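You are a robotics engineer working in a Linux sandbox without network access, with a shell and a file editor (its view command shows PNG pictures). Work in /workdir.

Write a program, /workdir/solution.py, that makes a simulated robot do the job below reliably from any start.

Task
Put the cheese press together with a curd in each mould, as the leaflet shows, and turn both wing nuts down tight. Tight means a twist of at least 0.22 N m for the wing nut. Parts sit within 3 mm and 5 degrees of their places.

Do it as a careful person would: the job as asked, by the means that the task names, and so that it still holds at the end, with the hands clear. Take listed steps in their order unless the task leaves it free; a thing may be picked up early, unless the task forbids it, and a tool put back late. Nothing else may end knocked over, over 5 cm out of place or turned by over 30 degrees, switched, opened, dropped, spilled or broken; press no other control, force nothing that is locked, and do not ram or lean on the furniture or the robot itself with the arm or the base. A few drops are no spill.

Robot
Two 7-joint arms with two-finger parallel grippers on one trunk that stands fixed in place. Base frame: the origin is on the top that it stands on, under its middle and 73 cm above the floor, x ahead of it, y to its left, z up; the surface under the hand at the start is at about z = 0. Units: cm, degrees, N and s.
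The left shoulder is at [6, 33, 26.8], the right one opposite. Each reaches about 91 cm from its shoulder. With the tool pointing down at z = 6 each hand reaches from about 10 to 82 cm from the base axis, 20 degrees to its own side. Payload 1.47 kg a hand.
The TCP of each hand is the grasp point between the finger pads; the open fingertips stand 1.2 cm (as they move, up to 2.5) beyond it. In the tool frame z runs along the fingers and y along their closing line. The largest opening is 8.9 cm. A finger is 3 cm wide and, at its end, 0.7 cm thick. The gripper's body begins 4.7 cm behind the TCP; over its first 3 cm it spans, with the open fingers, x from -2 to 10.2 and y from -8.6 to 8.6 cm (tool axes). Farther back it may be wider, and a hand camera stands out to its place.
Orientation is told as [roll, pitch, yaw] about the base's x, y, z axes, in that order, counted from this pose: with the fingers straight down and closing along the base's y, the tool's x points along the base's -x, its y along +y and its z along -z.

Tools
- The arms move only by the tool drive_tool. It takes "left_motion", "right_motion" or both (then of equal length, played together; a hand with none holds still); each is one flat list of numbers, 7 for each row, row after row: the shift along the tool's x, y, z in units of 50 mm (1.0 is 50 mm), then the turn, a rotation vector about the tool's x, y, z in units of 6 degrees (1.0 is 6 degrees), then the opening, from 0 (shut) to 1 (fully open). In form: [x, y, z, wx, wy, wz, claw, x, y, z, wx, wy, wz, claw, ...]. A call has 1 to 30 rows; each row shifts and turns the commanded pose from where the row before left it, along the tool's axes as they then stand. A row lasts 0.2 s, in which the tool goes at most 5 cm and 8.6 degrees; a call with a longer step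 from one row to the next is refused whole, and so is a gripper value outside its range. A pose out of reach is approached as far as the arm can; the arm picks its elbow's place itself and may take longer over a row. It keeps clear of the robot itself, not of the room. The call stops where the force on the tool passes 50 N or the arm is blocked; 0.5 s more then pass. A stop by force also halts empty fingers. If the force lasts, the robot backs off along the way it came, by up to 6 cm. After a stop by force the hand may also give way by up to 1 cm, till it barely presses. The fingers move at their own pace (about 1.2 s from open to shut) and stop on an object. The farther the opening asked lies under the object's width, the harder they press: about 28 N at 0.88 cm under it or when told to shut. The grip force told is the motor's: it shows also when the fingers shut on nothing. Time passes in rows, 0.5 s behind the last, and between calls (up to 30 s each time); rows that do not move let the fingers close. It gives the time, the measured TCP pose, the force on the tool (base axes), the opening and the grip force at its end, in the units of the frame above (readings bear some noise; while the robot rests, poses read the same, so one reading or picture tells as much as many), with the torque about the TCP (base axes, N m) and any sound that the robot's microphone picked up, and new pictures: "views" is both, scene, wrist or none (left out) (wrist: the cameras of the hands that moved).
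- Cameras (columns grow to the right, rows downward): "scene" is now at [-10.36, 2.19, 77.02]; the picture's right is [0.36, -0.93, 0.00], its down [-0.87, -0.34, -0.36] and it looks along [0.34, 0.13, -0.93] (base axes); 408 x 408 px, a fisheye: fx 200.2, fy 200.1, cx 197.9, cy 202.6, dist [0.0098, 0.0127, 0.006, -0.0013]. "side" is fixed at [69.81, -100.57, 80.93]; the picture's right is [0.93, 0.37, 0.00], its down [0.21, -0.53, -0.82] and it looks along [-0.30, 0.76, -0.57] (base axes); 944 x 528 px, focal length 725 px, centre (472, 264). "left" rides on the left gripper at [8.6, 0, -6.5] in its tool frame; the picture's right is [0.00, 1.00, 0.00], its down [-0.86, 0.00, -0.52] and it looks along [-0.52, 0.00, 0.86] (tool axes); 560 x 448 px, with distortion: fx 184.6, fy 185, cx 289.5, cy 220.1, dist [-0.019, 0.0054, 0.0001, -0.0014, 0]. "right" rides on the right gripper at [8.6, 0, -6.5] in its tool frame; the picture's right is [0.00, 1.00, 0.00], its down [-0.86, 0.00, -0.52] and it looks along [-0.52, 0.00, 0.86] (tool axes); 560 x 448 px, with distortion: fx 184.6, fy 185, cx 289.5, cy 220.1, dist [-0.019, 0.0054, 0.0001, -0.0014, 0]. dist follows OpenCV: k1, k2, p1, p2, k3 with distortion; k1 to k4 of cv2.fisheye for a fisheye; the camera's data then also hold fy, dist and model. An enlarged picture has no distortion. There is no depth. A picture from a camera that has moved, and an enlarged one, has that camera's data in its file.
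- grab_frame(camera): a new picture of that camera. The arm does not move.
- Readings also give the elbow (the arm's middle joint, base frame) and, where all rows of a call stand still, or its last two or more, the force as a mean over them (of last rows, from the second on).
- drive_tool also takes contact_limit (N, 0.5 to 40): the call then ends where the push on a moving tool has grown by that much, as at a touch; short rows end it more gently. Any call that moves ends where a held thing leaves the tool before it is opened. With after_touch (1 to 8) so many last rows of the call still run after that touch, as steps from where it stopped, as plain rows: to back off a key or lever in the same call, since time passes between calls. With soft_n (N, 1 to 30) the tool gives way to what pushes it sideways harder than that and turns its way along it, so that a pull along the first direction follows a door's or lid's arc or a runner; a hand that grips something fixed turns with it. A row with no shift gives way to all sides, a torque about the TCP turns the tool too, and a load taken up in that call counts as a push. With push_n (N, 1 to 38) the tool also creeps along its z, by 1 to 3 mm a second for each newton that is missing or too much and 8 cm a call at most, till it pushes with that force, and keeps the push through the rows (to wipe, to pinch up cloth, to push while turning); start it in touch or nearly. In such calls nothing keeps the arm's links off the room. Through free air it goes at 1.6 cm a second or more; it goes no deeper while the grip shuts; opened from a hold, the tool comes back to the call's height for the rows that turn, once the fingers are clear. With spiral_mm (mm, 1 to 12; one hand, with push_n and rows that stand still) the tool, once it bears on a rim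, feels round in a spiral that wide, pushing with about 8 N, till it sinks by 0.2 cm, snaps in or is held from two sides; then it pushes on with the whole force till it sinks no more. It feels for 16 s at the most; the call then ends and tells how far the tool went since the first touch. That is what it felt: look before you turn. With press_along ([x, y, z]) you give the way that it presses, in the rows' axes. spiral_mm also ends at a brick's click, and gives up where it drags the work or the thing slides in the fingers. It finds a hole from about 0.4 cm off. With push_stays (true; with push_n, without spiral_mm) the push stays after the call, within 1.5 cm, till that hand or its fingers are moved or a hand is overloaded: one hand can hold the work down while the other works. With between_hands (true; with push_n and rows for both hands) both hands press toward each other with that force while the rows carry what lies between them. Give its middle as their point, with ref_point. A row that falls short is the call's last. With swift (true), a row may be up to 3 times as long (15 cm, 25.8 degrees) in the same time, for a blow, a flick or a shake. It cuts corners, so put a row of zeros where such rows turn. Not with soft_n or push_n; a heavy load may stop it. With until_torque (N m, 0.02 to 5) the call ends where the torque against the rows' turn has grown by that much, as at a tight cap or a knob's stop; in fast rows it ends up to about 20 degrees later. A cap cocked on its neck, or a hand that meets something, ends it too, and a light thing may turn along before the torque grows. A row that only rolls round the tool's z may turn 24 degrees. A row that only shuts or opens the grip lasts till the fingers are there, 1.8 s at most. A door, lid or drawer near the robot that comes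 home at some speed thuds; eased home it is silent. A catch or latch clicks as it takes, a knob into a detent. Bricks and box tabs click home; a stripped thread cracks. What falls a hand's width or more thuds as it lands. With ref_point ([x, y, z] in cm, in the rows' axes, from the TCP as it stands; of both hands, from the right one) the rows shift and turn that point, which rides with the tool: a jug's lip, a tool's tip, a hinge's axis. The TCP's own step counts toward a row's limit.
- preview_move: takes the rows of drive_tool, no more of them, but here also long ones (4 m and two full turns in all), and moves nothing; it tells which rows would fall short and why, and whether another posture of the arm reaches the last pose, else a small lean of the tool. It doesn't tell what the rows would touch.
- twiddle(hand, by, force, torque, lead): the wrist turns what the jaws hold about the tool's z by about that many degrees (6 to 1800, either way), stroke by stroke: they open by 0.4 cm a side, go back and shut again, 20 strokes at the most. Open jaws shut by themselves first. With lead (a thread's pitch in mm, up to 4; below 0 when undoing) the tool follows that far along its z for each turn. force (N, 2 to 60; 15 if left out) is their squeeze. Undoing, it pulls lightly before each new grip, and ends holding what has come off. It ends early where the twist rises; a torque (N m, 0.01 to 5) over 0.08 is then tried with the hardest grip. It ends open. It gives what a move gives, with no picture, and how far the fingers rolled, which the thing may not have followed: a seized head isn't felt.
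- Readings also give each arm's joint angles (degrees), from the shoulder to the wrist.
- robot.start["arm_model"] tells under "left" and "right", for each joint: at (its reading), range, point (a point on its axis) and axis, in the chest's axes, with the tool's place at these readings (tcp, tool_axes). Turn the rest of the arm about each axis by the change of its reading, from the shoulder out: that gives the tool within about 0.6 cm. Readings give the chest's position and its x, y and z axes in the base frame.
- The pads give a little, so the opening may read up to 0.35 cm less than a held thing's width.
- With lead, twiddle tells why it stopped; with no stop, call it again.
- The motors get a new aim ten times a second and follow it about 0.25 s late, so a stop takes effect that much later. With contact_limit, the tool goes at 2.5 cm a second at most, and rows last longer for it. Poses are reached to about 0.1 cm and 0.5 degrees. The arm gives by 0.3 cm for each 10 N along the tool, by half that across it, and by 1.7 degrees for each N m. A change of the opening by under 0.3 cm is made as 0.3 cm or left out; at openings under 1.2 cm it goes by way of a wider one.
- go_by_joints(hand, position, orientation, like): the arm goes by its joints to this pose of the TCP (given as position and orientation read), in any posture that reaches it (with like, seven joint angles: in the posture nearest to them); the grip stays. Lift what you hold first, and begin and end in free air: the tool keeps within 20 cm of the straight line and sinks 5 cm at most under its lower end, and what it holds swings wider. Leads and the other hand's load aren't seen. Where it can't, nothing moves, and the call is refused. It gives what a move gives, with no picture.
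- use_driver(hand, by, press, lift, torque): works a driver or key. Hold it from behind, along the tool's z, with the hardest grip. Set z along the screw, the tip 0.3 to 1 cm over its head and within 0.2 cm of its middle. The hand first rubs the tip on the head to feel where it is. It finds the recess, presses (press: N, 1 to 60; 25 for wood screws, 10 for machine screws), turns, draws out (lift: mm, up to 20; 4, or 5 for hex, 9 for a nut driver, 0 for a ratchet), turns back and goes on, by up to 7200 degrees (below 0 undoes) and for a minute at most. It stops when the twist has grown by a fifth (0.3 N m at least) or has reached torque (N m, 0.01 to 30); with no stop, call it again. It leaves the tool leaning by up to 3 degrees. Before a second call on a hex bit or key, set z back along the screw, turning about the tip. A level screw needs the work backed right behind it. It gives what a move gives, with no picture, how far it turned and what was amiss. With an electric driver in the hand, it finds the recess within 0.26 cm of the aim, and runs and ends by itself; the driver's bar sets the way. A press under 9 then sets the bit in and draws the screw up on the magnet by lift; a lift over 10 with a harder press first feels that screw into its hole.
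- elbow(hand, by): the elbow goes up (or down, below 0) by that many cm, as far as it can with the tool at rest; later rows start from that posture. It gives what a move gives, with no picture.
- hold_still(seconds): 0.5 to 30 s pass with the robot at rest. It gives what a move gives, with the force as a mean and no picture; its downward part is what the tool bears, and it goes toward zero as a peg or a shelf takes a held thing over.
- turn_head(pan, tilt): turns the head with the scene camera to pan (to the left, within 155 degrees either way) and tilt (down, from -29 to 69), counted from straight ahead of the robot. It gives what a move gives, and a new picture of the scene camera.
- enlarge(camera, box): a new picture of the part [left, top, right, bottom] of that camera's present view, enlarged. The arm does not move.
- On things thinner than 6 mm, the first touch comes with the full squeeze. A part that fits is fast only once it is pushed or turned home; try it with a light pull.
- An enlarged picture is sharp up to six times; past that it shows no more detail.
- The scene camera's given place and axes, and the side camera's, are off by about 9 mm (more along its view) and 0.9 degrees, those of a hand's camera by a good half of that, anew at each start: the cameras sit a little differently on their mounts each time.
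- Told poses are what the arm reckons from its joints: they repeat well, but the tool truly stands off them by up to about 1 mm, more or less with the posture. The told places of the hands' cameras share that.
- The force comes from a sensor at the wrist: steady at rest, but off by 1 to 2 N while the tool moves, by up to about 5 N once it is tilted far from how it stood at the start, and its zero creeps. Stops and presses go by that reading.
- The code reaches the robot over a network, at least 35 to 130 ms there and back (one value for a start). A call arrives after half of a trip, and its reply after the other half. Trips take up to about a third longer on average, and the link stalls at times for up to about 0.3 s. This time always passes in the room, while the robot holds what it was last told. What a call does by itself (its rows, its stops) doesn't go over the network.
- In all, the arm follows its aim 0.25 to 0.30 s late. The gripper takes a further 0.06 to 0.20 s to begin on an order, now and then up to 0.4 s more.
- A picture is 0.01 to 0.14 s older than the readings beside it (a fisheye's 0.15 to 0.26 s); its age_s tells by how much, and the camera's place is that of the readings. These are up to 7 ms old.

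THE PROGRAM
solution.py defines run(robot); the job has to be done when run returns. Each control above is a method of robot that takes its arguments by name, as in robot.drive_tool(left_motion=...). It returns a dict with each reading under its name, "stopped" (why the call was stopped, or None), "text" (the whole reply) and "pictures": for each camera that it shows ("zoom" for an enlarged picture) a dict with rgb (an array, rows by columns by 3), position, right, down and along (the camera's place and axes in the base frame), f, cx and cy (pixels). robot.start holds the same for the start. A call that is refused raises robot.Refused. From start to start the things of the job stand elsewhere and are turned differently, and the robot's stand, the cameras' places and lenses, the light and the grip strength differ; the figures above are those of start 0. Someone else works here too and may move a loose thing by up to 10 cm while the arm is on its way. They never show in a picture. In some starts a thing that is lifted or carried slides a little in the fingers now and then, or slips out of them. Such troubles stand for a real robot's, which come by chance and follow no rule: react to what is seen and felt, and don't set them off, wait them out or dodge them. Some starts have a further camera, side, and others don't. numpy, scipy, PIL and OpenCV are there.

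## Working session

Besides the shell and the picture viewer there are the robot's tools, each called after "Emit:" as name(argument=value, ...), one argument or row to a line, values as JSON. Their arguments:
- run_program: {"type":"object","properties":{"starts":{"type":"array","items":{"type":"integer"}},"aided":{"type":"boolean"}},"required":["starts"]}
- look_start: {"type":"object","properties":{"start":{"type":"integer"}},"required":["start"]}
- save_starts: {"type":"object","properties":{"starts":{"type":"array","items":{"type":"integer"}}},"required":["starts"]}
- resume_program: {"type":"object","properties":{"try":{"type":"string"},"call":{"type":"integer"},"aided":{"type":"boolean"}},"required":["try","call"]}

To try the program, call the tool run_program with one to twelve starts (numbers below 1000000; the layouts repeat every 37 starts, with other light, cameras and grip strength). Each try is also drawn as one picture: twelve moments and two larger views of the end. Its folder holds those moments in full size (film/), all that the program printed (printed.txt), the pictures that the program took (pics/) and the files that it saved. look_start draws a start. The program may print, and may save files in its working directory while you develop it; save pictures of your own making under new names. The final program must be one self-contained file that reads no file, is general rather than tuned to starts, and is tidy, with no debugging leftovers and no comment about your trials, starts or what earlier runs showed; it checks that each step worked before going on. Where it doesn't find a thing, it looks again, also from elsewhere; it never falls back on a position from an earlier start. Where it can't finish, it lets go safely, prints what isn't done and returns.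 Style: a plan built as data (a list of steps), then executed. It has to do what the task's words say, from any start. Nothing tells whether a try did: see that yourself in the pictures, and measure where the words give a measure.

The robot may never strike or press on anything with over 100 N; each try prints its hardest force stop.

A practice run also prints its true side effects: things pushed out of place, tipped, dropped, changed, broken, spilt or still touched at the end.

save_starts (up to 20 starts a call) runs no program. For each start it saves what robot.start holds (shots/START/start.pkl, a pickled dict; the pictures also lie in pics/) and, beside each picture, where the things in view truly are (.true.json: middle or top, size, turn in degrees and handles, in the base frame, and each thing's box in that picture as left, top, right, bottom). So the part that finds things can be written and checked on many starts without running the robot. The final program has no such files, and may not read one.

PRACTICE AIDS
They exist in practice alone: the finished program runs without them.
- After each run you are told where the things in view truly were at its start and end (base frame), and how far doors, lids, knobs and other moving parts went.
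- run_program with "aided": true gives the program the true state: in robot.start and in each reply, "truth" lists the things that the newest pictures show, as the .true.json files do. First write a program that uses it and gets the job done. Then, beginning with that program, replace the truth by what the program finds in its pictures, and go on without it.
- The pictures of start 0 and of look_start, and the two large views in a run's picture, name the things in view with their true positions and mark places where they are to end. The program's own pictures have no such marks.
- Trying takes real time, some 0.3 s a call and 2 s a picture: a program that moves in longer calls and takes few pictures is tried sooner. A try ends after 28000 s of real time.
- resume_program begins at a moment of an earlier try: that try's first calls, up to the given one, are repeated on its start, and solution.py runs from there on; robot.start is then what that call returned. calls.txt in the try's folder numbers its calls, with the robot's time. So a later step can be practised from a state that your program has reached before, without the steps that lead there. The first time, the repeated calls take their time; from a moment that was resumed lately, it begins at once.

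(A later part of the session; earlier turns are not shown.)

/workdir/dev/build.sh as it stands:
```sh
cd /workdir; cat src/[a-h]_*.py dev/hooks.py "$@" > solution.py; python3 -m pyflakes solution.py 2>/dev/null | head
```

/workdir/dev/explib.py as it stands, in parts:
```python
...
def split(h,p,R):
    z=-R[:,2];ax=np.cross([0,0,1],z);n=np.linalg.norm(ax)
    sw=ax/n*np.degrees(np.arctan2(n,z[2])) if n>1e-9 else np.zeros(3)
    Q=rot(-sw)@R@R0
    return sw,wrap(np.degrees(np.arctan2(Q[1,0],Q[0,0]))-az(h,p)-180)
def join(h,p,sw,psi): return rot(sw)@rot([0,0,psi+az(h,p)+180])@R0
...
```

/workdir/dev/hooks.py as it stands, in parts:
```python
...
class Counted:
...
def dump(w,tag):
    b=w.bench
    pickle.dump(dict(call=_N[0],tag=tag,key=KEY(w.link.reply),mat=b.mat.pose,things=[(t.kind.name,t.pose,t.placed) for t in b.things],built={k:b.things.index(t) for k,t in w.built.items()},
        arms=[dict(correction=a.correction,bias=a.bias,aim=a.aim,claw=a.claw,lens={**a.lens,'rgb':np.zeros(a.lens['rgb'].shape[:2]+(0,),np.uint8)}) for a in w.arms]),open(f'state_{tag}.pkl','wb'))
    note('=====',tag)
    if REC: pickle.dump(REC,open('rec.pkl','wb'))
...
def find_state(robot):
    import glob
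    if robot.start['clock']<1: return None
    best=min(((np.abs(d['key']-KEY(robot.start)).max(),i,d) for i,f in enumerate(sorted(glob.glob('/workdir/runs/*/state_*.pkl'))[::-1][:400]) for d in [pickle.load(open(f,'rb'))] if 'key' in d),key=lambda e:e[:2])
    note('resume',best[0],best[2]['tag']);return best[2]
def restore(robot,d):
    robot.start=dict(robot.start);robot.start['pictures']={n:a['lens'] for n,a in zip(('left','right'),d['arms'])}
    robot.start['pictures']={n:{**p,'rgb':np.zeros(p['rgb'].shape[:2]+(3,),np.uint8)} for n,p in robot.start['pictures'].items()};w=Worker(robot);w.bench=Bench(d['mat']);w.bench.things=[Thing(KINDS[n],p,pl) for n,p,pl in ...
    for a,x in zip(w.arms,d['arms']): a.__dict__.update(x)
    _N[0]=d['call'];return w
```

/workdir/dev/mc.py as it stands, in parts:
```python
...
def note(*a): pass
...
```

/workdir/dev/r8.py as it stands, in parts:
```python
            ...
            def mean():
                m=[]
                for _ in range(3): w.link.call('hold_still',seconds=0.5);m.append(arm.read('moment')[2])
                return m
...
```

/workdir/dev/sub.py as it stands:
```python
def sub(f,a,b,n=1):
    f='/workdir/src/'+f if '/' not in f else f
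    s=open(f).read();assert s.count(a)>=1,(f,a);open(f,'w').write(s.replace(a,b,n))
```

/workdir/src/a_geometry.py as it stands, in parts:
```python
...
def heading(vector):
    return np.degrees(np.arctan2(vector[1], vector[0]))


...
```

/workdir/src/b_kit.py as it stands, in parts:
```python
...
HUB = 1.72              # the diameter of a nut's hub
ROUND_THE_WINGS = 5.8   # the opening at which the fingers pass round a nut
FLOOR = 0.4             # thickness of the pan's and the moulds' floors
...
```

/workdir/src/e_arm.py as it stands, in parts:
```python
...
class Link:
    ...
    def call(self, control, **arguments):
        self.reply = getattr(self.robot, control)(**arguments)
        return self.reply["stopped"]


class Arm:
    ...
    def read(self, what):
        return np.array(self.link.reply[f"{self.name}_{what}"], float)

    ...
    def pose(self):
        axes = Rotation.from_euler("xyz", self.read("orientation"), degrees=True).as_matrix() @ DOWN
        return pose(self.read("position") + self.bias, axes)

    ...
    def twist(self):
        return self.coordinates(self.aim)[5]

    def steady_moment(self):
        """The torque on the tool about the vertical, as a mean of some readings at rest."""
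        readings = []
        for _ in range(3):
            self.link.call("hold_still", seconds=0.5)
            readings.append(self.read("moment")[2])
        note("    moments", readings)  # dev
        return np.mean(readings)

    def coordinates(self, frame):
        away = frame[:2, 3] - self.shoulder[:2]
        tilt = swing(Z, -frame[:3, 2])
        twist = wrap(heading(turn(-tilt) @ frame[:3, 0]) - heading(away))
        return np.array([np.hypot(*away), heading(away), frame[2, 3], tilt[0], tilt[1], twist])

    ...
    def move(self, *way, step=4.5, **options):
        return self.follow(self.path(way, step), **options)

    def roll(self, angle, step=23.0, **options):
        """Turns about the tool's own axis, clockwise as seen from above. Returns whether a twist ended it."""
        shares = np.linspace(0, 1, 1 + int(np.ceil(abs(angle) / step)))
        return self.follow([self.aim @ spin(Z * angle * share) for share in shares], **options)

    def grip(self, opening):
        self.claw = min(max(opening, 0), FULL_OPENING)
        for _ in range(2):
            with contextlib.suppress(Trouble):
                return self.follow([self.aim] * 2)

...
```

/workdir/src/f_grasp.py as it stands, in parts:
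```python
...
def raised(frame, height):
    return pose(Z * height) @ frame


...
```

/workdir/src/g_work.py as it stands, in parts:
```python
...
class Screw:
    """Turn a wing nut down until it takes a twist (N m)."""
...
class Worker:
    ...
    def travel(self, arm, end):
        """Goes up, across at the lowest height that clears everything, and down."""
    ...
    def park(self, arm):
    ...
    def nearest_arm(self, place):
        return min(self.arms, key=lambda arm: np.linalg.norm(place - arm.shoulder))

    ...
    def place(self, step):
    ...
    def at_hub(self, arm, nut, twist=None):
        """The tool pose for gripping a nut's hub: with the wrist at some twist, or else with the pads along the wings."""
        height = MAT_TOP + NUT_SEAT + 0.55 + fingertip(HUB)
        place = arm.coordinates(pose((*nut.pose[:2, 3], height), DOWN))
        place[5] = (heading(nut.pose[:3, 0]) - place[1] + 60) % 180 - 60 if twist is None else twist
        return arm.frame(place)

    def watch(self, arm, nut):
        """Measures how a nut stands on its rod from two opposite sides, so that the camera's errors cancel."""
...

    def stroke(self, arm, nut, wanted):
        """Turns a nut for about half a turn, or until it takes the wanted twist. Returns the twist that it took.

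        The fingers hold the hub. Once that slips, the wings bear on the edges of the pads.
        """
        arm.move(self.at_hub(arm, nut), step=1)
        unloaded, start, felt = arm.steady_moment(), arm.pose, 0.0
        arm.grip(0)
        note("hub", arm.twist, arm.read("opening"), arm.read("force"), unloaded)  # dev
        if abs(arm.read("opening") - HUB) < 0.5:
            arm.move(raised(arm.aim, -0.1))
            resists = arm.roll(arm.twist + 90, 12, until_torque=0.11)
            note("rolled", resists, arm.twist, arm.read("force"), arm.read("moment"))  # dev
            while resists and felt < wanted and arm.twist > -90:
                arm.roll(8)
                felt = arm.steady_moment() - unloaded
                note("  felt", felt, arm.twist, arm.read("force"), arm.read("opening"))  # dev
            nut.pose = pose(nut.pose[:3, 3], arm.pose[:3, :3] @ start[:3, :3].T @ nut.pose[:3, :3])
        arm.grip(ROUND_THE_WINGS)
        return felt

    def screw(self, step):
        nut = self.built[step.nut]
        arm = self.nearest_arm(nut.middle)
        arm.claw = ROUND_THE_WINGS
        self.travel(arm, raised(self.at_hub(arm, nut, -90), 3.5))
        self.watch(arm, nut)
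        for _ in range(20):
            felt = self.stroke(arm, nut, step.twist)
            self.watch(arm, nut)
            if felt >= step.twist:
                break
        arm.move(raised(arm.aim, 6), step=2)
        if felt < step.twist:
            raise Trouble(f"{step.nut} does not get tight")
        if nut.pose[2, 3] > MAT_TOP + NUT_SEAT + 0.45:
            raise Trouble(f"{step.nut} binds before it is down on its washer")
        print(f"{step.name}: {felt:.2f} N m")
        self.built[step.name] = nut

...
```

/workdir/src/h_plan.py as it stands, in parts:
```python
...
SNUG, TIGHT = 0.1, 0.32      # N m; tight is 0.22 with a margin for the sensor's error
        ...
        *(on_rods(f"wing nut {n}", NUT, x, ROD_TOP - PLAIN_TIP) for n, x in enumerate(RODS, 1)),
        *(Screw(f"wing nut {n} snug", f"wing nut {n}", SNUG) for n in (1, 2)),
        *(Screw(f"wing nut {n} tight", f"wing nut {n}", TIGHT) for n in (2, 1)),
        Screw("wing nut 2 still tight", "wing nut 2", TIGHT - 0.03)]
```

View /workdir/runs/028_start2/film.png

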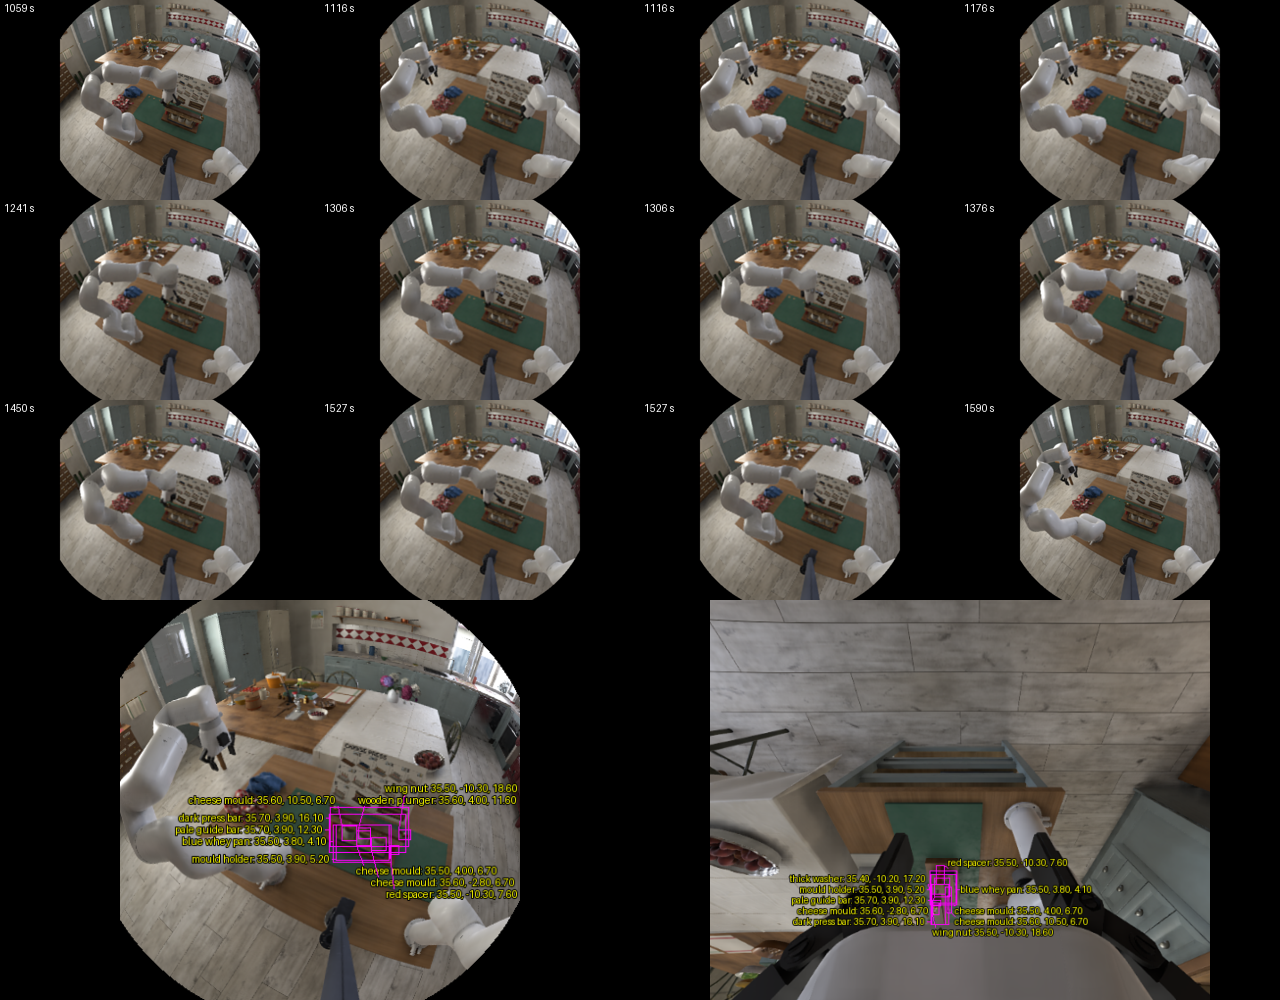

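```bash
cd /workdir && cat > /tmp/ed.py <<'EOF'
exec(open('dev/sub.py').read())
sub('g_work.py','''        """The tool pose for gripping a nut's hub: with the wrist at some twist, or else with the pads along the wings."""''','''        """The tool pose at a nut's hub: with the wrist at some twist, or else so that the wings bear on the pads' edges."""''')
sub('g_work.py','''(heading(nut.pose[:3, 0]) - place[1] + 60) % 180 - 60 if''','''(heading(nut.pose[:3, 0]) - WING_LAG - place[1] + 60) % 180 - 60 if''')
sub('b_kit.py','''ROUND_THE_WINGS =''','''WING_LAG = 21           # by how much the wings trail the pads that hold the hub
ROUND_THE_WINGS =''')
s=open('src/g_work.py').read()
a=s.index('    def stroke(self, arm, nut, wanted):');b=s.index('    def screw(self, step):')
s=s[:a]+'''    def stroke(self, arm, nut, wanted):
        """Turns a nut for about half a turn, or until it takes the wanted twist. Returns the twist that it took."""
        arm.move(self.at_hub(arm, nut), step=1)
        unloaded, start, felt = arm.read("moment")[2], arm.pose, 0.0
        arm.grip(0)
        note("hub", arm.twist, arm.read("opening"), arm.read("force"), unloaded, arm.read("moment"))  # dev
        if abs(arm.read("opening") - HUB) < 0.5:
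            arm.move(raised(arm.aim, -0.1))
            while felt < wanted and arm.twist > -85 and arm.roll(arm.twist + 90, 15, until_torque=max(0.06, wanted - felt)):
                note("rolled", arm.twist, arm.read("force"), arm.read("moment"))  # dev
                arm.roll(5)
                felt = arm.read("moment")[2] - unloaded
                note("  felt", felt, arm.twist, arm.read("force"), arm.read("opening"))  # dev
            note("end", arm.twist, arm.read("force"), arm.read("moment"))  # dev
            nut.pose = pose(nut.pose[:3, 3], arm.pose[:3, :3] @ start[:3, :3].T @ nut.pose[:3, :3])
        arm.grip(ROUND_THE_WINGS)
        return felt

'''+s[b:]
open('src/g_work.py','w').write(s)
sub('e_arm.py',s2:='''    def steady_moment(self):
        """The torque on the tool about the vertical, as a mean of some readings at rest."""
        readings = []
        for _ in range(3):
            self.link.call("hold_still", seconds=0.5)
            readings.append(self.read("moment")[2])
        note("    moments", readings)  # dev
        return np.mean(readings)

''','')
sub('h_plan.py','''        *(Screw(f"wing nut {n} snug", f"wing nut {n}", SNUG) for n in (1, 2)),
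        *(Screw(f"wing nut {n} tight", f"wing nut {n}", TIGHT) for n in (2, 1)),
        Screw("wing nut 2 still tight", "wing nut 2", TIGHT - 0.03)]''','''        *(Screw(f"wing nut {n} snug", f"wing nut {n}", SNUG) for n in (1, 2)),
        *(Screw(f"wing nut {n} tight", f"wing nut {n}", TIGHT) for n in (1, 2))]''')
EOF
python3 /tmp/ed.py && cat > dev/r10.py <<'EOF'
def run(robot):
    global _W
    robot=Counted(robot);d=find_state(robot)
    _W=w=restore(robot,d) if d else Worker(robot)
    def snd(arm): return [l[-120:] for l in arm.link.reply['text'].split('\n') if 'sound' in l or 'hear' in l or 'crack' in l]
    try:
        w.screw(Screw('a','wing nut 2',0.08));w.screw(Screw('b','wing nut 1',0.25));dump(w,'b')
        for n,top in ((1,0.8),(2,1.5)):
            nut=w.built[f'wing nut {n}'];arm=w.nearest_arm(nut.middle);arm.claw=5.8
            w.travel(arm,raised(w.at_hub(arm,nut,-90),3.5));w.watch(arm,nut);m=0
            for k in range(3):
                arm.move(w.at_hub(arm,nut),step=1);start=arm.pose;arm.grip(0);L=[]
                while arm.twist>-100 and m<top:
                    arm.roll(6 if m<0.3 else 3);m=arm.read('moment')[2];L.append(f"{arm.coordinates(arm.pose)[5]:.0f}:{m:.2f}/{arm.read('opening'):.2f}"+''.join(snd(arm)))
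                note('fine',n,*L)
                nut.pose=pose(nut.pose[:3,3],arm.pose[:3,:3]@start[:3,:3].T@nut.pose[:3,:3]);arm.grip(5.8);w.watch(arm,nut)
                if m>=top: break
            if n==2:
                t=w.at_hub(arm,nut);tw=arm.coordinates(t)[5]+42;tw-=180*(tw>40)
                arm.move(w.at_hub(arm,nut,tw),step=1);start=arm.pose;arm.grip(0);L=[]
                for k in range(22):
                    arm.roll(-3 if k<12 else -6);L.append(f"{arm.coordinates(arm.pose)[5]:.0f}:{arm.read('moment')[2]:.2f}/{arm.read('opening'):.2f}"+''.join(snd(arm)))
                note('back',*L)
                nut.pose=pose(nut.pose[:3,3],arm.pose[:3,:3]@start[:3,:3].T@nut.pose[:3,:3]);arm.grip(5.8);w.watch(arm,nut)
            arm.move(raised(arm.aim,6),step=2)
        for a in w.arms: w.park(a)
    except Exception: note(traceback.format_exc()[-700:])
    note('real',time.time()-_T0)
EOF
bash dev/build.sh dev/r10.py
```

```text
(no output)
```

Emit:
resume_program(
  try="025_start2",
  call=740,
)

```text
start 2: the program ran to its end; ended at 1287 s after 182 calls; force stops 0; side effects: none; picture: runs/029_start2/film.png
truly, at the start (base frame, cm): blue whey pan middle [26.0, 34.5, 2.0], turned -90.0 degrees; mould holder middle [38.8, 34.5, 2.7], turned -90.0 degrees; cheese mould middle [21.4, -17.9, 4.3], turned -46.0 degrees; curd round middle [31.3, -17.9, 3.1], turned 8.0 degrees; wooden plunger middle [42.8, -25.3, 4.6], turned -5.0 degrees; cheese mould middle [24.5, -26.5, 4.3], turned -90.0 degrees; curd round middle [33.5, -24.6, 3.1], turned -102.0 degrees; wooden plunger middle [49.8, -25.4, 4.6], turned -164.0 degrees; cheese mould middle [24.5, -35.0, 4.3], turned -90.0 degrees; curd round middle [33.2, -35.0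, 3.1], turned -90.0 degrees; wooden plunger middle [41.5, -35.0, 4.6], turned -90.0 degrees; pale guide bar middle [17.3, 5.0, 0.7], turned -92.0 degrees; dark press bar middle [47.5, 4.0, 1.9], turned -90.0 degrees; red spacer middle [48.0, 31.0, 5.0], turned -90.0 degrees; thick washer middle [48.0, 43.0, 2.1], turned -90.0 degrees; red spacer middle [48.0, 25.5, 5.0], turned -90.0 degrees
truly, at the end (base frame, cm): blue whey pan middle [35.6, 3.8, 4.1], turned -91.0 degrees; mould holder middle [35.6, 3.8, 5.2], turned -91.0 degrees; cheese mould middle [35.5, 4.0, 6.7], turned -50.0 degrees; curd round middle [35.6, 10.4, 6.0], turned 31.0 degrees; wooden plunger middle [35.6, 3.9, 11.7], turned -3.0 degrees; cheese mould middle [35.6, -3.0, 6.7], turned -89.0 degrees; wooden plunger middle [35.8, 10.5, 11.7], turned -165.0 degrees; cheese mould middle [35.7, 10.5, 6.7], turned -80.0 degrees; wooden plunger middle [35.7, -2.9, 11.7], turned -93.0 degrees; pale guide bar middle [35.7, 3.9, 12.3], turned -91.0 degrees; dark press bar middle [35.7, 3.9, 16.2], turned -91.0 degrees; red spacer middle [35.5, -10.3, 7.6], turned -92.0 degrees; thick washer middle [35.8, 18.1, 17.3], turned -87.0 degrees; red spacer middle [35.9, 18.1, 7.6], turned -70.0 degrees; thick washer middle [35.4, -10.3, 17.3], turned -82.0 degrees; wing nut middle [35.5, -10.3, 18.7], turned -127.0 degrees
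a: 0.12 N m
b: 0.35 N m
```

```bash
cd /workdir; grep -v "stop stop" runs/029_start2/out.txt | sed 's/  */ /g' | cut -c1-900 | head -90
```

```text
 0.0 #0 resume 0.03 s2
1063.1 #745 watch [35.79 18.21 17.62] 2.21 0.65 0.93 164
1069.4 #747 hub -18.65 1.67 [-0.3 0.5 0.2] 0.01 [-0.07 -0.03 -0.01]
1072.6 #749 end -90.00 [-0.4 0.6 2.8] [-0.11 0.02 0.04]
1077.1 #754 watch [35.84 18.12 17.59] 3.49 0.61 0.94 138
1080.3 #756 hub 93.55 1.71 [-3.6 1.9 0.7] 0.00 [-0.01 -0.01 -0.01]
1086.8 #758 end -90.00 [-1.4 3. 0. ] [-0.12 -0.1 0.05]
1091.4 #763 watch [35.98 18.1 17.55] -0.19 0.65 0.86 132
1094.7 #765 hub 89.78 1.67 [-4.8 3.8 1.1] 0.01 [ 0.06 -0.02 0. ]
1099.4 #767 rolled -58.28 [ 0.4 0.6 -0.1] [-0.04 0.02 -0.08]
1100.2 #768 felt 0.12 -63.28 [-0.5 0.2 0. ] 1.67
1100.2 #768 end -63.28 [-0.5 0.2 0. ] [-0.04 -0.05 0.13]
1104.9 #773 watch [35.74 18.12 17.66] -10.92 0.60 0.90 146
1117.2 #781 watch [ 35.63 -10.4 17.6 ] 0.27 0.87 0.99 156
1123.7 #783 hub -20.48 1.67 [-1.1 4.3 0. ] 0.00 [ 0.04 0.02 -0.03]
1126.1 #785 end -90.00 [-1.5 3. 0. ] [0.1 0.03 0.1 ]
1130.7 #790 watch [ 35.63 -10.43 17.58] 1.16 0.81 0.99 130
1134.1 #792 hub 91.40 1.67 [ 1.8 1.8 -0.1] -0.01 [ 0.02 -0.01 0.02]
1138.6 #794 rolled -20.28 [0.1 0.6 1.3] [ 0. 0.07 -0.17]
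1139.4 #795 felt 0.23 -25.28 [ 0.3 1. -0.2] 1.67
1140.5 #796 rolled -45.70 [-0.4 0.7 0.6] [ 0. 0.03 -0.24]
1141.3 #797 felt 0.35 -50.70 [ 0.1 -0.2 0.1] 1.67
1141.3 #797 end -50.70 [ 0.1 -0.2 0.1] [0.04 0.05 0.34]
1146.2 #802 watch [ 35.6 -10.4 17.54] -0.03 0.94 0.99 148
1149.3 #803 ===== b
1157.0 #808 watch [ 35.64 -10.41 17.52] -0.05 0.93 0.99 148
1176.6 #825 fine 1 -54:0.35/1.67 -57:0.39/1.67 -60:0.37/1.67 -63:0.40/1.67 -66:0.32/1.67 -69:0.35/1.67 -72:0.36/1.67 -75:0.36/1.67 -78:0.44/1.67 -81:0.25/1.67 -87:0.47/1.67 -90:0.49/1.67 -93:0.38/1.67 -96:0.30/1.67 -99:0.44/1.67
1181.9 #830 watch [ 35.62 -10.44 17.54] 1.62 0.79 0.99 124
1211.2 #863 fine 1 81:0.46/1.67 78:0.52/1.67 75:0.47/1.67 72:0.54/1.67 69:0.56/1.67 66:0.50/1.67 63:0.41/1.67 60:0.44/1.67 57:0.52/1.71 54:0.60/1.71 51:0.37/1.71 48:0.60/1.71 45:0.63/1.71 42:0.62/1.71 39:0.62/1.71 37:0.56/1.71 33:0.48/1.71 30:0.51/1.71 28:0.51/1.71 25:0.53/1.71 21:0.51/1.71 19:0.53/1.71 15:0.53/1.71 12:0.70/1.71 10:0.74/1.71 7:0.59/1.71 4:0.77/1.71 1:0.74/1.71 -2:0.71/1.75 -5:0.66/1.71 -8:0.82/1.75
1217.1 #868 watch [ 35.52 -10.44 17.48] 3.50 0.91 0.99 155
1234.8 #877 watch [35.88 18.23 17.37] 13.82 0.58 0.92 150
1243.0 #884 fine 2 115:0.76/1.71 113:1.23/1.79 111:1.31/1.98 108:1.40/2.09 105:1.60/2.24
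1249.0 #889 watch [35.99 18.28 17.43] 14.89 0.61 0.93 151
1272.7 #913 back -17:-1.16/1.82 -15:-1.24/1.98 -12:-1.38/2.13 -9:-1.43/2.24 -7:-1.50/2.39 -3:-1.67/2.47 -0:-1.67/2.47 3:-1.53/2.51 6:-1.43/2.51 9:-1.45/2.51 12:-1.35/2.51 15:-1.32/2.51 21:-1.26/2.51 28:-1.07/2.51 34:-1.00/2.43 41:-0.69/1.79 47:-0.60/1.79 53:-0.52/1.75 59:-0.37/1.71 65:-0.34/1.71 71:-0.24/1.71 78:-0.19/1.67
1278.6 #918 watch [35.8 18.08 17.7 ] -0.68 0.67 0.89 140
1287.4 #922 real 655.52
```

```bash
cd /workdir && cat > dev/r10.py <<'EOF'
def snd(arm): return [l[-120:] for l in arm.link.reply['text'].split('\n') if 'sound' in l or 'hear' in l or 'crack' in l]
def probe(w,n,top,back=0,strokes=3):
    nut=w.built[f'wing nut {n}'];arm=w.nearest_arm(nut.middle);arm.claw=5.8
    w.travel(arm,raised(w.at_hub(arm,nut,-90),3.5));w.watch(arm,nut);m=0
    def rd(): return f"{arm.coordinates(arm.pose)[5]:.0f}:{arm.read('moment')[2]:.2f}"+(f"/{arm.read('opening'):.1f}" if arm.read('opening')>1.8 else '')+''.join(snd(arm))
    for k in range(strokes):
        arm.move(w.at_hub(arm,nut),step=1);start=arm.pose;arm.grip(0);L=[]
        while arm.twist>-100 and m<top:
            arm.roll(8 if m<0.3 else 5);m=arm.read('moment')[2];L.append(rd())
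        note('fine',n,*L)
        nut.pose=pose(nut.pose[:3,3],arm.pose[:3,:3]@start[:3,:3].T@nut.pose[:3,:3]);arm.grip(5.8);w.watch(arm,nut)
        if m>=top: break
    if back:
        t=w.at_hub(arm,nut);tw=arm.coordinates(t)[5]+42;tw-=180*(tw>40)
        arm.move(w.at_hub(arm,nut,tw),step=1);start=arm.pose;arm.grip(0);L=[]
        for k in range(back//6):
            arm.roll(-6);L.append(rd())
        note('back',n,*L)
        nut.pose=pose(nut.pose[:3,3],arm.pose[:3,:3]@start[:3,:3].T@nut.pose[:3,:3]);arm.grip(5.8);w.watch(arm,nut)
    arm.move(raised(arm.aim,6),step=2)
def run(robot):
    global _W
    robot=Counted(robot);d=find_state(robot)
    _W=w=restore(robot,d) if d else Worker(robot)
    try:
        w.screw(Screw('a','wing nut 1',0.08));w.screw(Screw('b','wing nut 2',0.2));dump(w,'b')
        probe(w,2,0.8);probe(w,1,1.2,72);probe(w,2,0.9,72,1);probe(w,1,1.0,0,2);probe(w,2,1.0,0,2)
        for a in w.arms: w.park(a)
    except Exception: note(traceback.format_exc()[-700:])
    note('real',time.time()-_T0)
EOF
bash dev/build.sh dev/r10.py
```

```text
(no output)
```

Emit:
resume_program(
  try="025_start2",
  call=740,
)

```text
start 2: the program ran to its end; ended at 1434 s after 285 calls; force stops 0; side effects: none; picture: runs/030_start2/film.png
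truly, at the start (base frame, cm): blue whey pan middle [26.0, 34.5, 2.0], turned -90.0 degrees; mould holder middle [38.8, 34.5, 2.7], turned -90.0 degrees; cheese mould middle [21.4, -17.9, 4.3], turned -46.0 degrees; curd round middle [31.3, -17.9, 3.1], turned 8.0 degrees; wooden plunger middle [42.8, -25.3, 4.6], turned -5.0 degrees; cheese mould middle [24.5, -26.5, 4.3], turned -90.0 degrees; curd round middle [33.5, -24.6, 3.1], turned -102.0 degrees; wooden plunger middle [49.8, -25.4, 4.6], turned -164.0 degrees; cheese mould middle [24.5, -35.0, 4.3], turned -90.0 degrees; curd round middle [33.2, -35.0, 3.1], turned -90.0 degrees; wooden plunger middle [41.5, -35.0, 4.6], turned -90.0 degrees; pale guide bar middle [17.3, 5.0, 0.7], turned -92.0 degrees; dark press bar middle [47.5, 4.0, 1.9], turned -90.0 degrees; red spacer middle [48.0, 31.0, 5.0], turned -90.0 degrees; thick washer middle [48.0, 43.0, 2.1], turned -90.0 degrees; red spacer middle [48.0, 25.5, 5.0], turned -90.0 degrees
truly, at the end (base frame, cm): blue whey pan middle [35.5, 3.8, 4.1], turned -91.0 degrees; mould holder middle [35.5, 3.9, 5.2], turned -90.0 degrees; cheese mould middle [35.5, 4.0, 6.7], turned -50.0 degrees; curd round middle [35.6, 10.5, 6.0], turned 31.0 degrees; wooden plunger middle [35.6, 4.0, 11.6], turned -3.0 degrees; cheese mould middle [35.6, -2.9, 6.7], turned -88.0 degrees; wooden plunger middle [35.7, 10.5, 11.7], turned -165.0 degrees; cheese mould middle [35.6, 10.6, 6.7], turned -80.0 degrees; wooden plunger middle [35.6, -2.7, 11.6], turned -92.0 degrees; pale guide bar middle [35.7, 3.9, 12.3], turned -91.0 degrees; dark press bar middle [35.7, 4.0, 16.1], turned -91.0 degrees; red spacer middle [35.5, -10.3, 7.6], turned -91.0 degrees; thick washer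 middle [35.8, 18.2, 17.4], turned -87.0 degrees; red spacer middle [35.8, 18.1, 7.6], turned -70.0 degrees; thick washer middle [35.4, -10.2, 17.2], turned -83.0 degrees; wing nut middle [35.5, -10.3, 18.6], turned -141.0 degrees
a: 0.09 N m
b: 0.20 N m
```

```bash
cd /workdir; grep -v "stop stop" runs/030_start2/out.txt | sed 's/  */ /g; s/\[[^]]*\] \[/[/' | cut -c1-700 | head -90
```

```text
 0.0 #0 resume 0.03 s2
1072.2 #747 watch [ 35.62 -10.39 17.58] -0.43 0.92 0.99 153
1079.5 #749 hub -21.20 1.67 [-0.9 3.6 0.2] 0.00 [ 0.04 -0.03 -0.01]
1082.8 #751 end -90.00 [-0.01 0.07 0.03]
1087.2 #755 watch [ 35.6 -10.41 17.58] 0.84 0.92 0.99 129
1090.8 #757 hub 90.85 1.67 [ 1.6 1.3 -0.1] 0.00 [0.02 0. 0.02]
1094.8 #759 end -90.00 [0.3 0.14 0.04]
1099.0 #763 watch [ 35.64 -10.43 17.53] 0.21 0.79 0.99 129
1102.4 #765 hub 90.82 1.67 [1.2 1. 0.1] 0.01 [ 0.03 -0.04 0.01]
1107.2 #767 end -90.00 [0.23 0.12 0.03]
1112.1 #772 watch [ 35.63 -10.4 17.48] 0.89 0.78 0.98 129
1115.7 #774 hub 91.07 1.67 [0.9 0.9 0. ] 0.00 [-0.01 -0.01 0.01]
1121.2 #776 rolled -35.63 [ 0.02 -0.03 -0.07]
1122.0 #777 felt 0.09 -40.63 [0.2 1. 0.1] 1.67
1122.0 #777 end -40.63 [-0.04 0.01 0.09]
1127.1 #782 watch [ 35.62 -10.41 17.4 ] -0.40 0.91 0.99 149
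1144.1 #790 watch [35.81 18.17 17.65] 2.30 0.63 0.94 163
1150.1 #792 hub -18.52 1.67 [1.5 3.1 0.1] 0.01 [-0.07 -0.08 -0.02]
1153.3 #794 end -90.00 [-0.03 -0.19 0.12]
1157.2 #798 watch [36. 18.08 17.66] 0.63 0.72 0.85 137
1160.7 #800 hub 90.81 1.67 [-4.2 2.5 0.9] 0.00 [-0.04 0.04 0.02]
1164.3 #802 rolled 18.64 [-0.07 0. -0.02]
1165.1 #803 felt 0.19 13.64 [-0.2 1. 0. ] 1.67
1166.1 #804 rolled 3.52 [-0.11 -0.01 -0.13]
1166.9 #805 felt 0.19 -1.48 [-0.1 0.8 0. ] 1.67
1167.8 #806 rolled -10.61 [-0.11 -0.01 -0.14]
1168.7 #807 felt 0.16 -15.61 [ 0.3 0.9 -0.1] 1.67
1169.5 #808 rolled -16.92 [-0.09 -0.1 -0.14]
1170.3 #809 felt 0.16 -21.92 [-0.2 0.3 0. ] 1.67
1171.1 #810 rolled -22.33 [-0.04 -0.03 -0.15]
1171.9 #811 felt 0.16 -27.33 [-0.5 -0.3 0. ] 1.67
1172.8 #812 rolled -28.84 [-0.07 0.01 -0.16]
1173.6 #813 felt 0.17 -33.84 [-0.4 1. -0.4] 1.67
1174.4 #814 rolled -35.39 [-0.12 -0.06 -0.17]
1175.2 #815 felt 0.15 -40.39 [0.1 0.7 0.3] 1.67
1176.0 #816 rolled -40.49 [-0.04 -0.01 -0.16]
1176.8 #817 felt 0.16 -45.49 [0. 0.3 0. ] 1.67
1177.6 #818 rolled -45.60 [-0.07 -0.01 -0.19]
1178.4 #819 felt 0.15 -50.60 [0.3 0.2 0. ] 1.67
1179.3 #820 rolled -51.91 [-0.11 -0.04 -0.15]
1180.1 #821 felt 0.19 -56.91 [-0.1 0.3 -0.4] 1.67
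1180.9 #822 rolled -57.11 [-0.02 -0.07 -0.2 ]
1181.7 #823 felt 0.17 -62.11 [-0.7 0.1 0. ] 1.67
1182.5 #824 rolled -62.51 [-0.02 -0.09 -0.19]
1183.4 #825 felt 0.16 -67.51 [-0.3 0.4 0. ] 1.67
1184.2 #826 rolled -68.41 [-0.07 -0.03 -0.2 ]
1185.0 #827 felt 0.20 -73.41 [-0.5 0.3 0.3] 1.67
1185.0 #827 end -73.41 [-0.1 -0.06 0.2 ]
1189.7 #832 watch [35.71 18.15 17.69] -0.26 0.65 0.91 142
1192.0 #833 ===== b
1200.5 #839 watch [35.86 18.27 17.41] 2.24 0.62 0.94 148
1207.7 #845 fine 2 103:0.32 97:0.32 93:0.66 89:1.28/1.9
1213.8 #850 watch [35.87 18.11 17.59] 1.22 0.61 0.94 133
1225.9 #859 watch [ 35.63 -10.42 17.38] 0.52 0.93 0.99 148
1242.3 #873 fine 1 -47:0.44 -52:0.40 -57:0.49 -62:0.39 -67:0.46 -72:0.48 -77:0.45 -82:0.52 -87:0.52 -92:0.51 -97:0.54 -102:0.56
1246.8 #878 watch [ 35.62 -10.41 17.4 ] 1.67 0.83 0.99 114
1268.8 #902 fine 1 76:0.38 71:0.61 66:0.68 61:0.66 56:0.67 51:0.68 46:0.76 41:0.79 36:0.68 31:0.73 26:0.71 21:0.79 16:0.91 11:0.82 6:0.81 2:0.90 -3:0.95 -8:0.99 -13:0.99 -19:0.95 -23:0.98 -28:1.35/2.0
1274.5 #907 watch [ 35.5 -10.4 17.36] 7.27 0.94 0.99 142
1288.8 #921 back 1 26:-0.68 32:-0.81 38:-0.81 44:-0.77 50:-0.83 56:-0.80 62:-0.68 68:-0.67 74:-0.69 80:-0.68 86:-0.65 92:-0.57
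1295.1 #926 watch [ 35.53 -10.41 17.39] -3.21 0.88 0.99 125
1312.9 #935 watch [35.73 18.24 17.61] 4.70 0.68 0.93 141
1317.5 #938 fine 2 89:1.32/1.9
1324.2 #943 watch [35.85 18.15 17.62] 0.63 0.60 0.94 134
1341.3 #957 back 2 -42:-0.17 -37:-0.36 -31:-0.43 -24:-0.42 -18:-0.41 -13:-0.47 -7:-0.40 -1:-0.40 5:-0.39 11:-0.40 18:-0.38 23:-0.36
1347.5 #962 watch [35.75 18.26 17.58] 1.53 0.65 0.95 160
1360.5 #970 watch [ 35.52 -10.39 17.4 ] 0.28 0.82 0.98 126
1377.5 #986 fine 1 40:0.54 35:0.49 30:0.52 25:0.55 20:0.53 16:0.54 10:0.61 5:0.62 1:0.58 -5:0.61 -10:0.72 -14:0.72 -20:0.65 -24:1.08
1382.4 #991 watch [ 35.53 -10.4 17.36] 4.07 0.91 0.99 139
1401.1 #1000 watch [35.9 18.15 17.54] -0.68 0.62 0.91 162
1419.3 #1016 fine 2 -25:0.43 -30:0.58 -35:0.60 -40:0.66 -45:0.65 -50:0.68 -55:0.70 -60:0.74 -64:0.75 -69:0.78 -74:0.76 -79:0.79 -84:0.84 -89:1.05
1424.8 #1021 watch [35.88 18.17 17.56] -0.84 0.60 0.93 133
1433.8 #1025 real 1086.50
```

```bash
cd /workdir && cat > dev/r10.py <<'EOF'
TH={1:0.,2:0.}
def snd(arm): return [l[-120:] for l in arm.link.reply['text'].split('\n') if 'sound' in l or 'hear' in l or 'crack' in l]
def probe(w,n,top,upto=9999,fine=0,back=0):
    nut=w.built[f'wing nut {n}'];arm=w.nearest_arm(nut.middle);arm.claw=5.8
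    w.travel(arm,raised(w.at_hub(arm,nut,-90),3.5));w.watch(arm,nut);m=0
    def go(a,L):
        arm.roll(a);TH[n]+=a;m=arm.read('moment')[2]
        L.append(f"{TH[n]:.0f}:{m:.2f}"+(f"/{arm.read('opening'):.1f}" if arm.read('opening')>1.8 else '')+''.join(snd(arm)));return m
    while m<top and TH[n]<upto-1:
        arm.move(w.at_hub(arm,nut),step=1);start=arm.pose;arm.grip(0);L=[]
        while arm.twist>-89 and m<top and TH[n]<upto-1:
            m=go(min(upto-TH[n],arm.twist+90,30 if m<0.06 else fine or 10),L)
        note('fine',n,round(arm.twist),*L)
        nut.pose=pose(nut.pose[:3,3],arm.pose[:3,:3]@start[:3,:3].T@nut.pose[:3,:3]);arm.grip(5.8);w.watch(arm,nut)
    if back:
        t=w.at_hub(arm,nut);tw=arm.coordinates(t)[5]+42;tw-=180*(tw>60)
        arm.move(w.at_hub(arm,nut,tw),step=1);start=arm.pose;arm.grip(0);L=[]
        for k in range(back): go(-1.5,L)
        note('back',n,*L)
        nut.pose=pose(nut.pose[:3,3],arm.pose[:3,:3]@start[:3,:3].T@nut.pose[:3,:3]);arm.grip(5.8);w.watch(arm,nut)
    arm.move(raised(arm.aim,6),step=2)
def run(robot):
    global _W
    robot=Counted(robot);d=find_state(robot)
    _W=w=restore(robot,d) if d else Worker(robot)
    try:
        probe(w,2,1,110);probe(w,1,0.14);probe(w,2,1.3,700,6,10);probe(w,1,1.4,900,6,10)
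        for a in w.arms: w.park(a)
    except Exception: note(traceback.format_exc()[-700:])
    note('real',time.time()-_T0)
EOF
bash dev/build.sh dev/r10.py
```

```text
(no output)
```

Emit:
resume_program(
  try="025_start2",
  call=740,
)

```text
start 2: the program ran to its end; ended at 1263 s after 165 calls; force stops 0; side effects: none; picture: runs/031_start2/film.png
truly, at the start (base frame, cm): blue whey pan middle [26.0, 34.5, 2.0], turned -90.0 degrees; mould holder middle [38.8, 34.5, 2.7], turned -90.0 degrees; cheese mould middle [21.4, -17.9, 4.3], turned -46.0 degrees; curd round middle [31.3, -17.9, 3.1], turned 8.0 degrees; wooden plunger middle [42.8, -25.3, 4.6], turned -5.0 degrees; cheese mould middle [24.5, -26.5, 4.3], turned -90.0 degrees; curd round middle [33.5, -24.6, 3.1], turned -102.0 degrees; wooden plunger middle [49.8, -25.4, 4.6], turned -164.0 degrees; cheese mould middle [24.5, -35.0, 4.3], turned -90.0 degrees; curd round middle [33.2, -35.0, 3.1], turned -90.0 degrees; wooden plunger middle [41.5, -35.0, 4.6], turned -90.0 degrees; pale guide bar middle [17.3, 5.0, 0.7], turned -92.0 degrees; dark press bar middle [47.5, 4.0, 1.9], turned -90.0 degrees; red spacer middle [48.0, 31.0, 5.0], turned -90.0 degrees; thick washer middle [48.0, 43.0, 2.1], turned -90.0 degrees; red spacer middle [48.0, 25.5, 5.0], turned -90.0 degrees
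truly, at the end (base frame, cm): blue whey pan middle [26.2, 7.6, 4.0], turned -134.0 degrees; mould holder middle [26.2, 7.6, 5.1], turned -133.0 degrees; cheese mould middle [26.3, 7.8, 6.7], turned -93.0 degrees; curd round middle [30.7, 12.5, 5.9], turned -12.0 degrees; wooden plunger middle [26.4, 7.7, 11.6], turned -46.0 degrees; cheese mould middle [21.6, 2.7, 6.7], turned -132.0 degrees; wooden plunger middle [30.9, 12.4, 11.6], turned 152.0 degrees; cheese mould middle [30.8, 12.5, 6.7], turned -123.0 degrees; wooden plunger middle [21.8, 2.7, 11.6], turned -136.0 degrees; pale guide bar middle [26.4, 7.5, 12.2], turned -134.0 degrees; dark press bar middle [26.4, 7.6, 16.1], turned -134.0 degrees; red spacer middle [16.5, -2.7, 7.5], turned -135.0 degrees; thick washer middle [36.3, 17.8, 17.3], turned -131.0 degrees; red spacer middle [36.2, 17.8, 7.5], turned -113.0 degrees; thick washer middle [16.5, -2.5, 17.2], turned -126.0 degrees; wing nut middle [16.5, -2.6, 18.6], turned 5.0 degrees
```

```bash
cd /workdir; grep -v "stop stop" runs/031_start2/out.txt | sed 's/  */ /g; s/\[[^]]*\] \[/[/' | cut -c1-700 | head -90
```

```text
 0.0 #0 resume 0.03 s2
1063.2 #745 watch [35.8 18.21 17.61] 2.56 0.61 0.94 164
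1072.1 #750 fine 2 -90 30:-0.01 60:0.04 72:0.05
1075.8 #754 watch [35.81 18.13 17.6 ] 4.22 0.60 0.94 136
1081.1 #758 fine 2 56 102:0.04 110:0.04
1087.1 #763 watch [35.78 18.12 17.7 ] 4.68 0.61 0.94 143
1100.4 #771 watch [ 35.61 -10.39 17.58] 0.06 0.89 0.99 151
1109.4 #776 fine 1 -90 30:0.01 60:0.03 69:0.04
1113.3 #780 watch [ 35.62 -10.4 17.6 ] 0.27 0.83 0.99 128
1123.0 #788 fine 1 -89 99:0.05 129:0.05 159:0.04 189:0.04 219:0.03 249:0.05
1128.1 #793 watch [ 35.64 -10.39 17.5 ] -0.42 0.75 0.99 127
1137.6 #801 fine 1 -90 279:0.04 309:0.03 339:0.04 369:0.05 399:0.05 429:0.04
1142.7 #806 watch [ 35.66 -10.4 17.46] -0.36 0.72 0.99 126
1152.2 #814 fine 1 -10 459:0.05 489:0.06 499:0.08 509:0.12 519:0.12 529:0.15
1157.7 #819 watch [ 35.66 -10.43 17.43] -0.75 0.92 0.99 152
1176.3 #828 watch [35.86 18.12 17.68] 0.21 0.60 0.89 128
1198.5 #852 fine 2 -90 140:0.14 146:0.15 152:0.15 158:0.16 164:0.17 170:0.19 176:0.20 182:0.21 188:0.20 194:0.21 200:0.21 206:0.22 212:0.23 218:0.24 224:0.26 230:0.26 236:0.27 242:0.27 248:0.28 254:0.29 260:0.31 261:0.31
1203.6 #857 watch [36.02 18.06 17.54] 1.56 0.72 0.90 130
1218.4 #873 fine 2 8 267:0.32 273:0.31 279:0.34 285:0.69 291:0.58 297:0.99 303:1.21/2.1 309:1.21/2.4 315:1.08/2.3 321:1.05/2.3 327:1.03/2.2 333:0.91/2.0 339:0.81/1.8 345:1.35/2.1
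1224.8 #878 watch [36.4 17.91 17.44] 8.65 0.69 0.86 158
1241.4 #890 back 2 344:-0.67 342:-0.73/1.8 341:-0.98/1.9 339:-1.09/1.9 338:-1.22/2.0 336:-1.26/2.0 335:-1.33/2.0 333:-1.33/2.1 332:-1.30/2.2 330:-1.52/2.2
1246.0 #895 watch [36.24 17.87 17.62] -4.64 0.72 0.85 151
1260.8 #904 watch [ 35.38 -10.19 17.9 ] -2.39 0.30 0.33 184
1263.0 #905 Traceback (most recent call last):
 File "solution.py", line 1820, in run
 probe(w,2,1,110);probe(w,1,0.14);probe(w,2,1.3,700,6,10);probe(w,1,1.4,900,6,10)
 ~~~~~^^^^^^^^^^^^^^^^^^
 File "solution.py", line 1798, in probe
 w.travel(arm,raised(w.at_hub(arm,nut,-90),3.5));w.watch(arm,nut);m=0
 ~~~~~~~^^^^^^^^^
 File "solution.py", line 1634, in watch
 raise Lost("a wing nut is not to be seen on its rod", nut)
<run_path>.Lost: a wing nut is not to be seen on its rod

1263.0 #905 real 562.74
```

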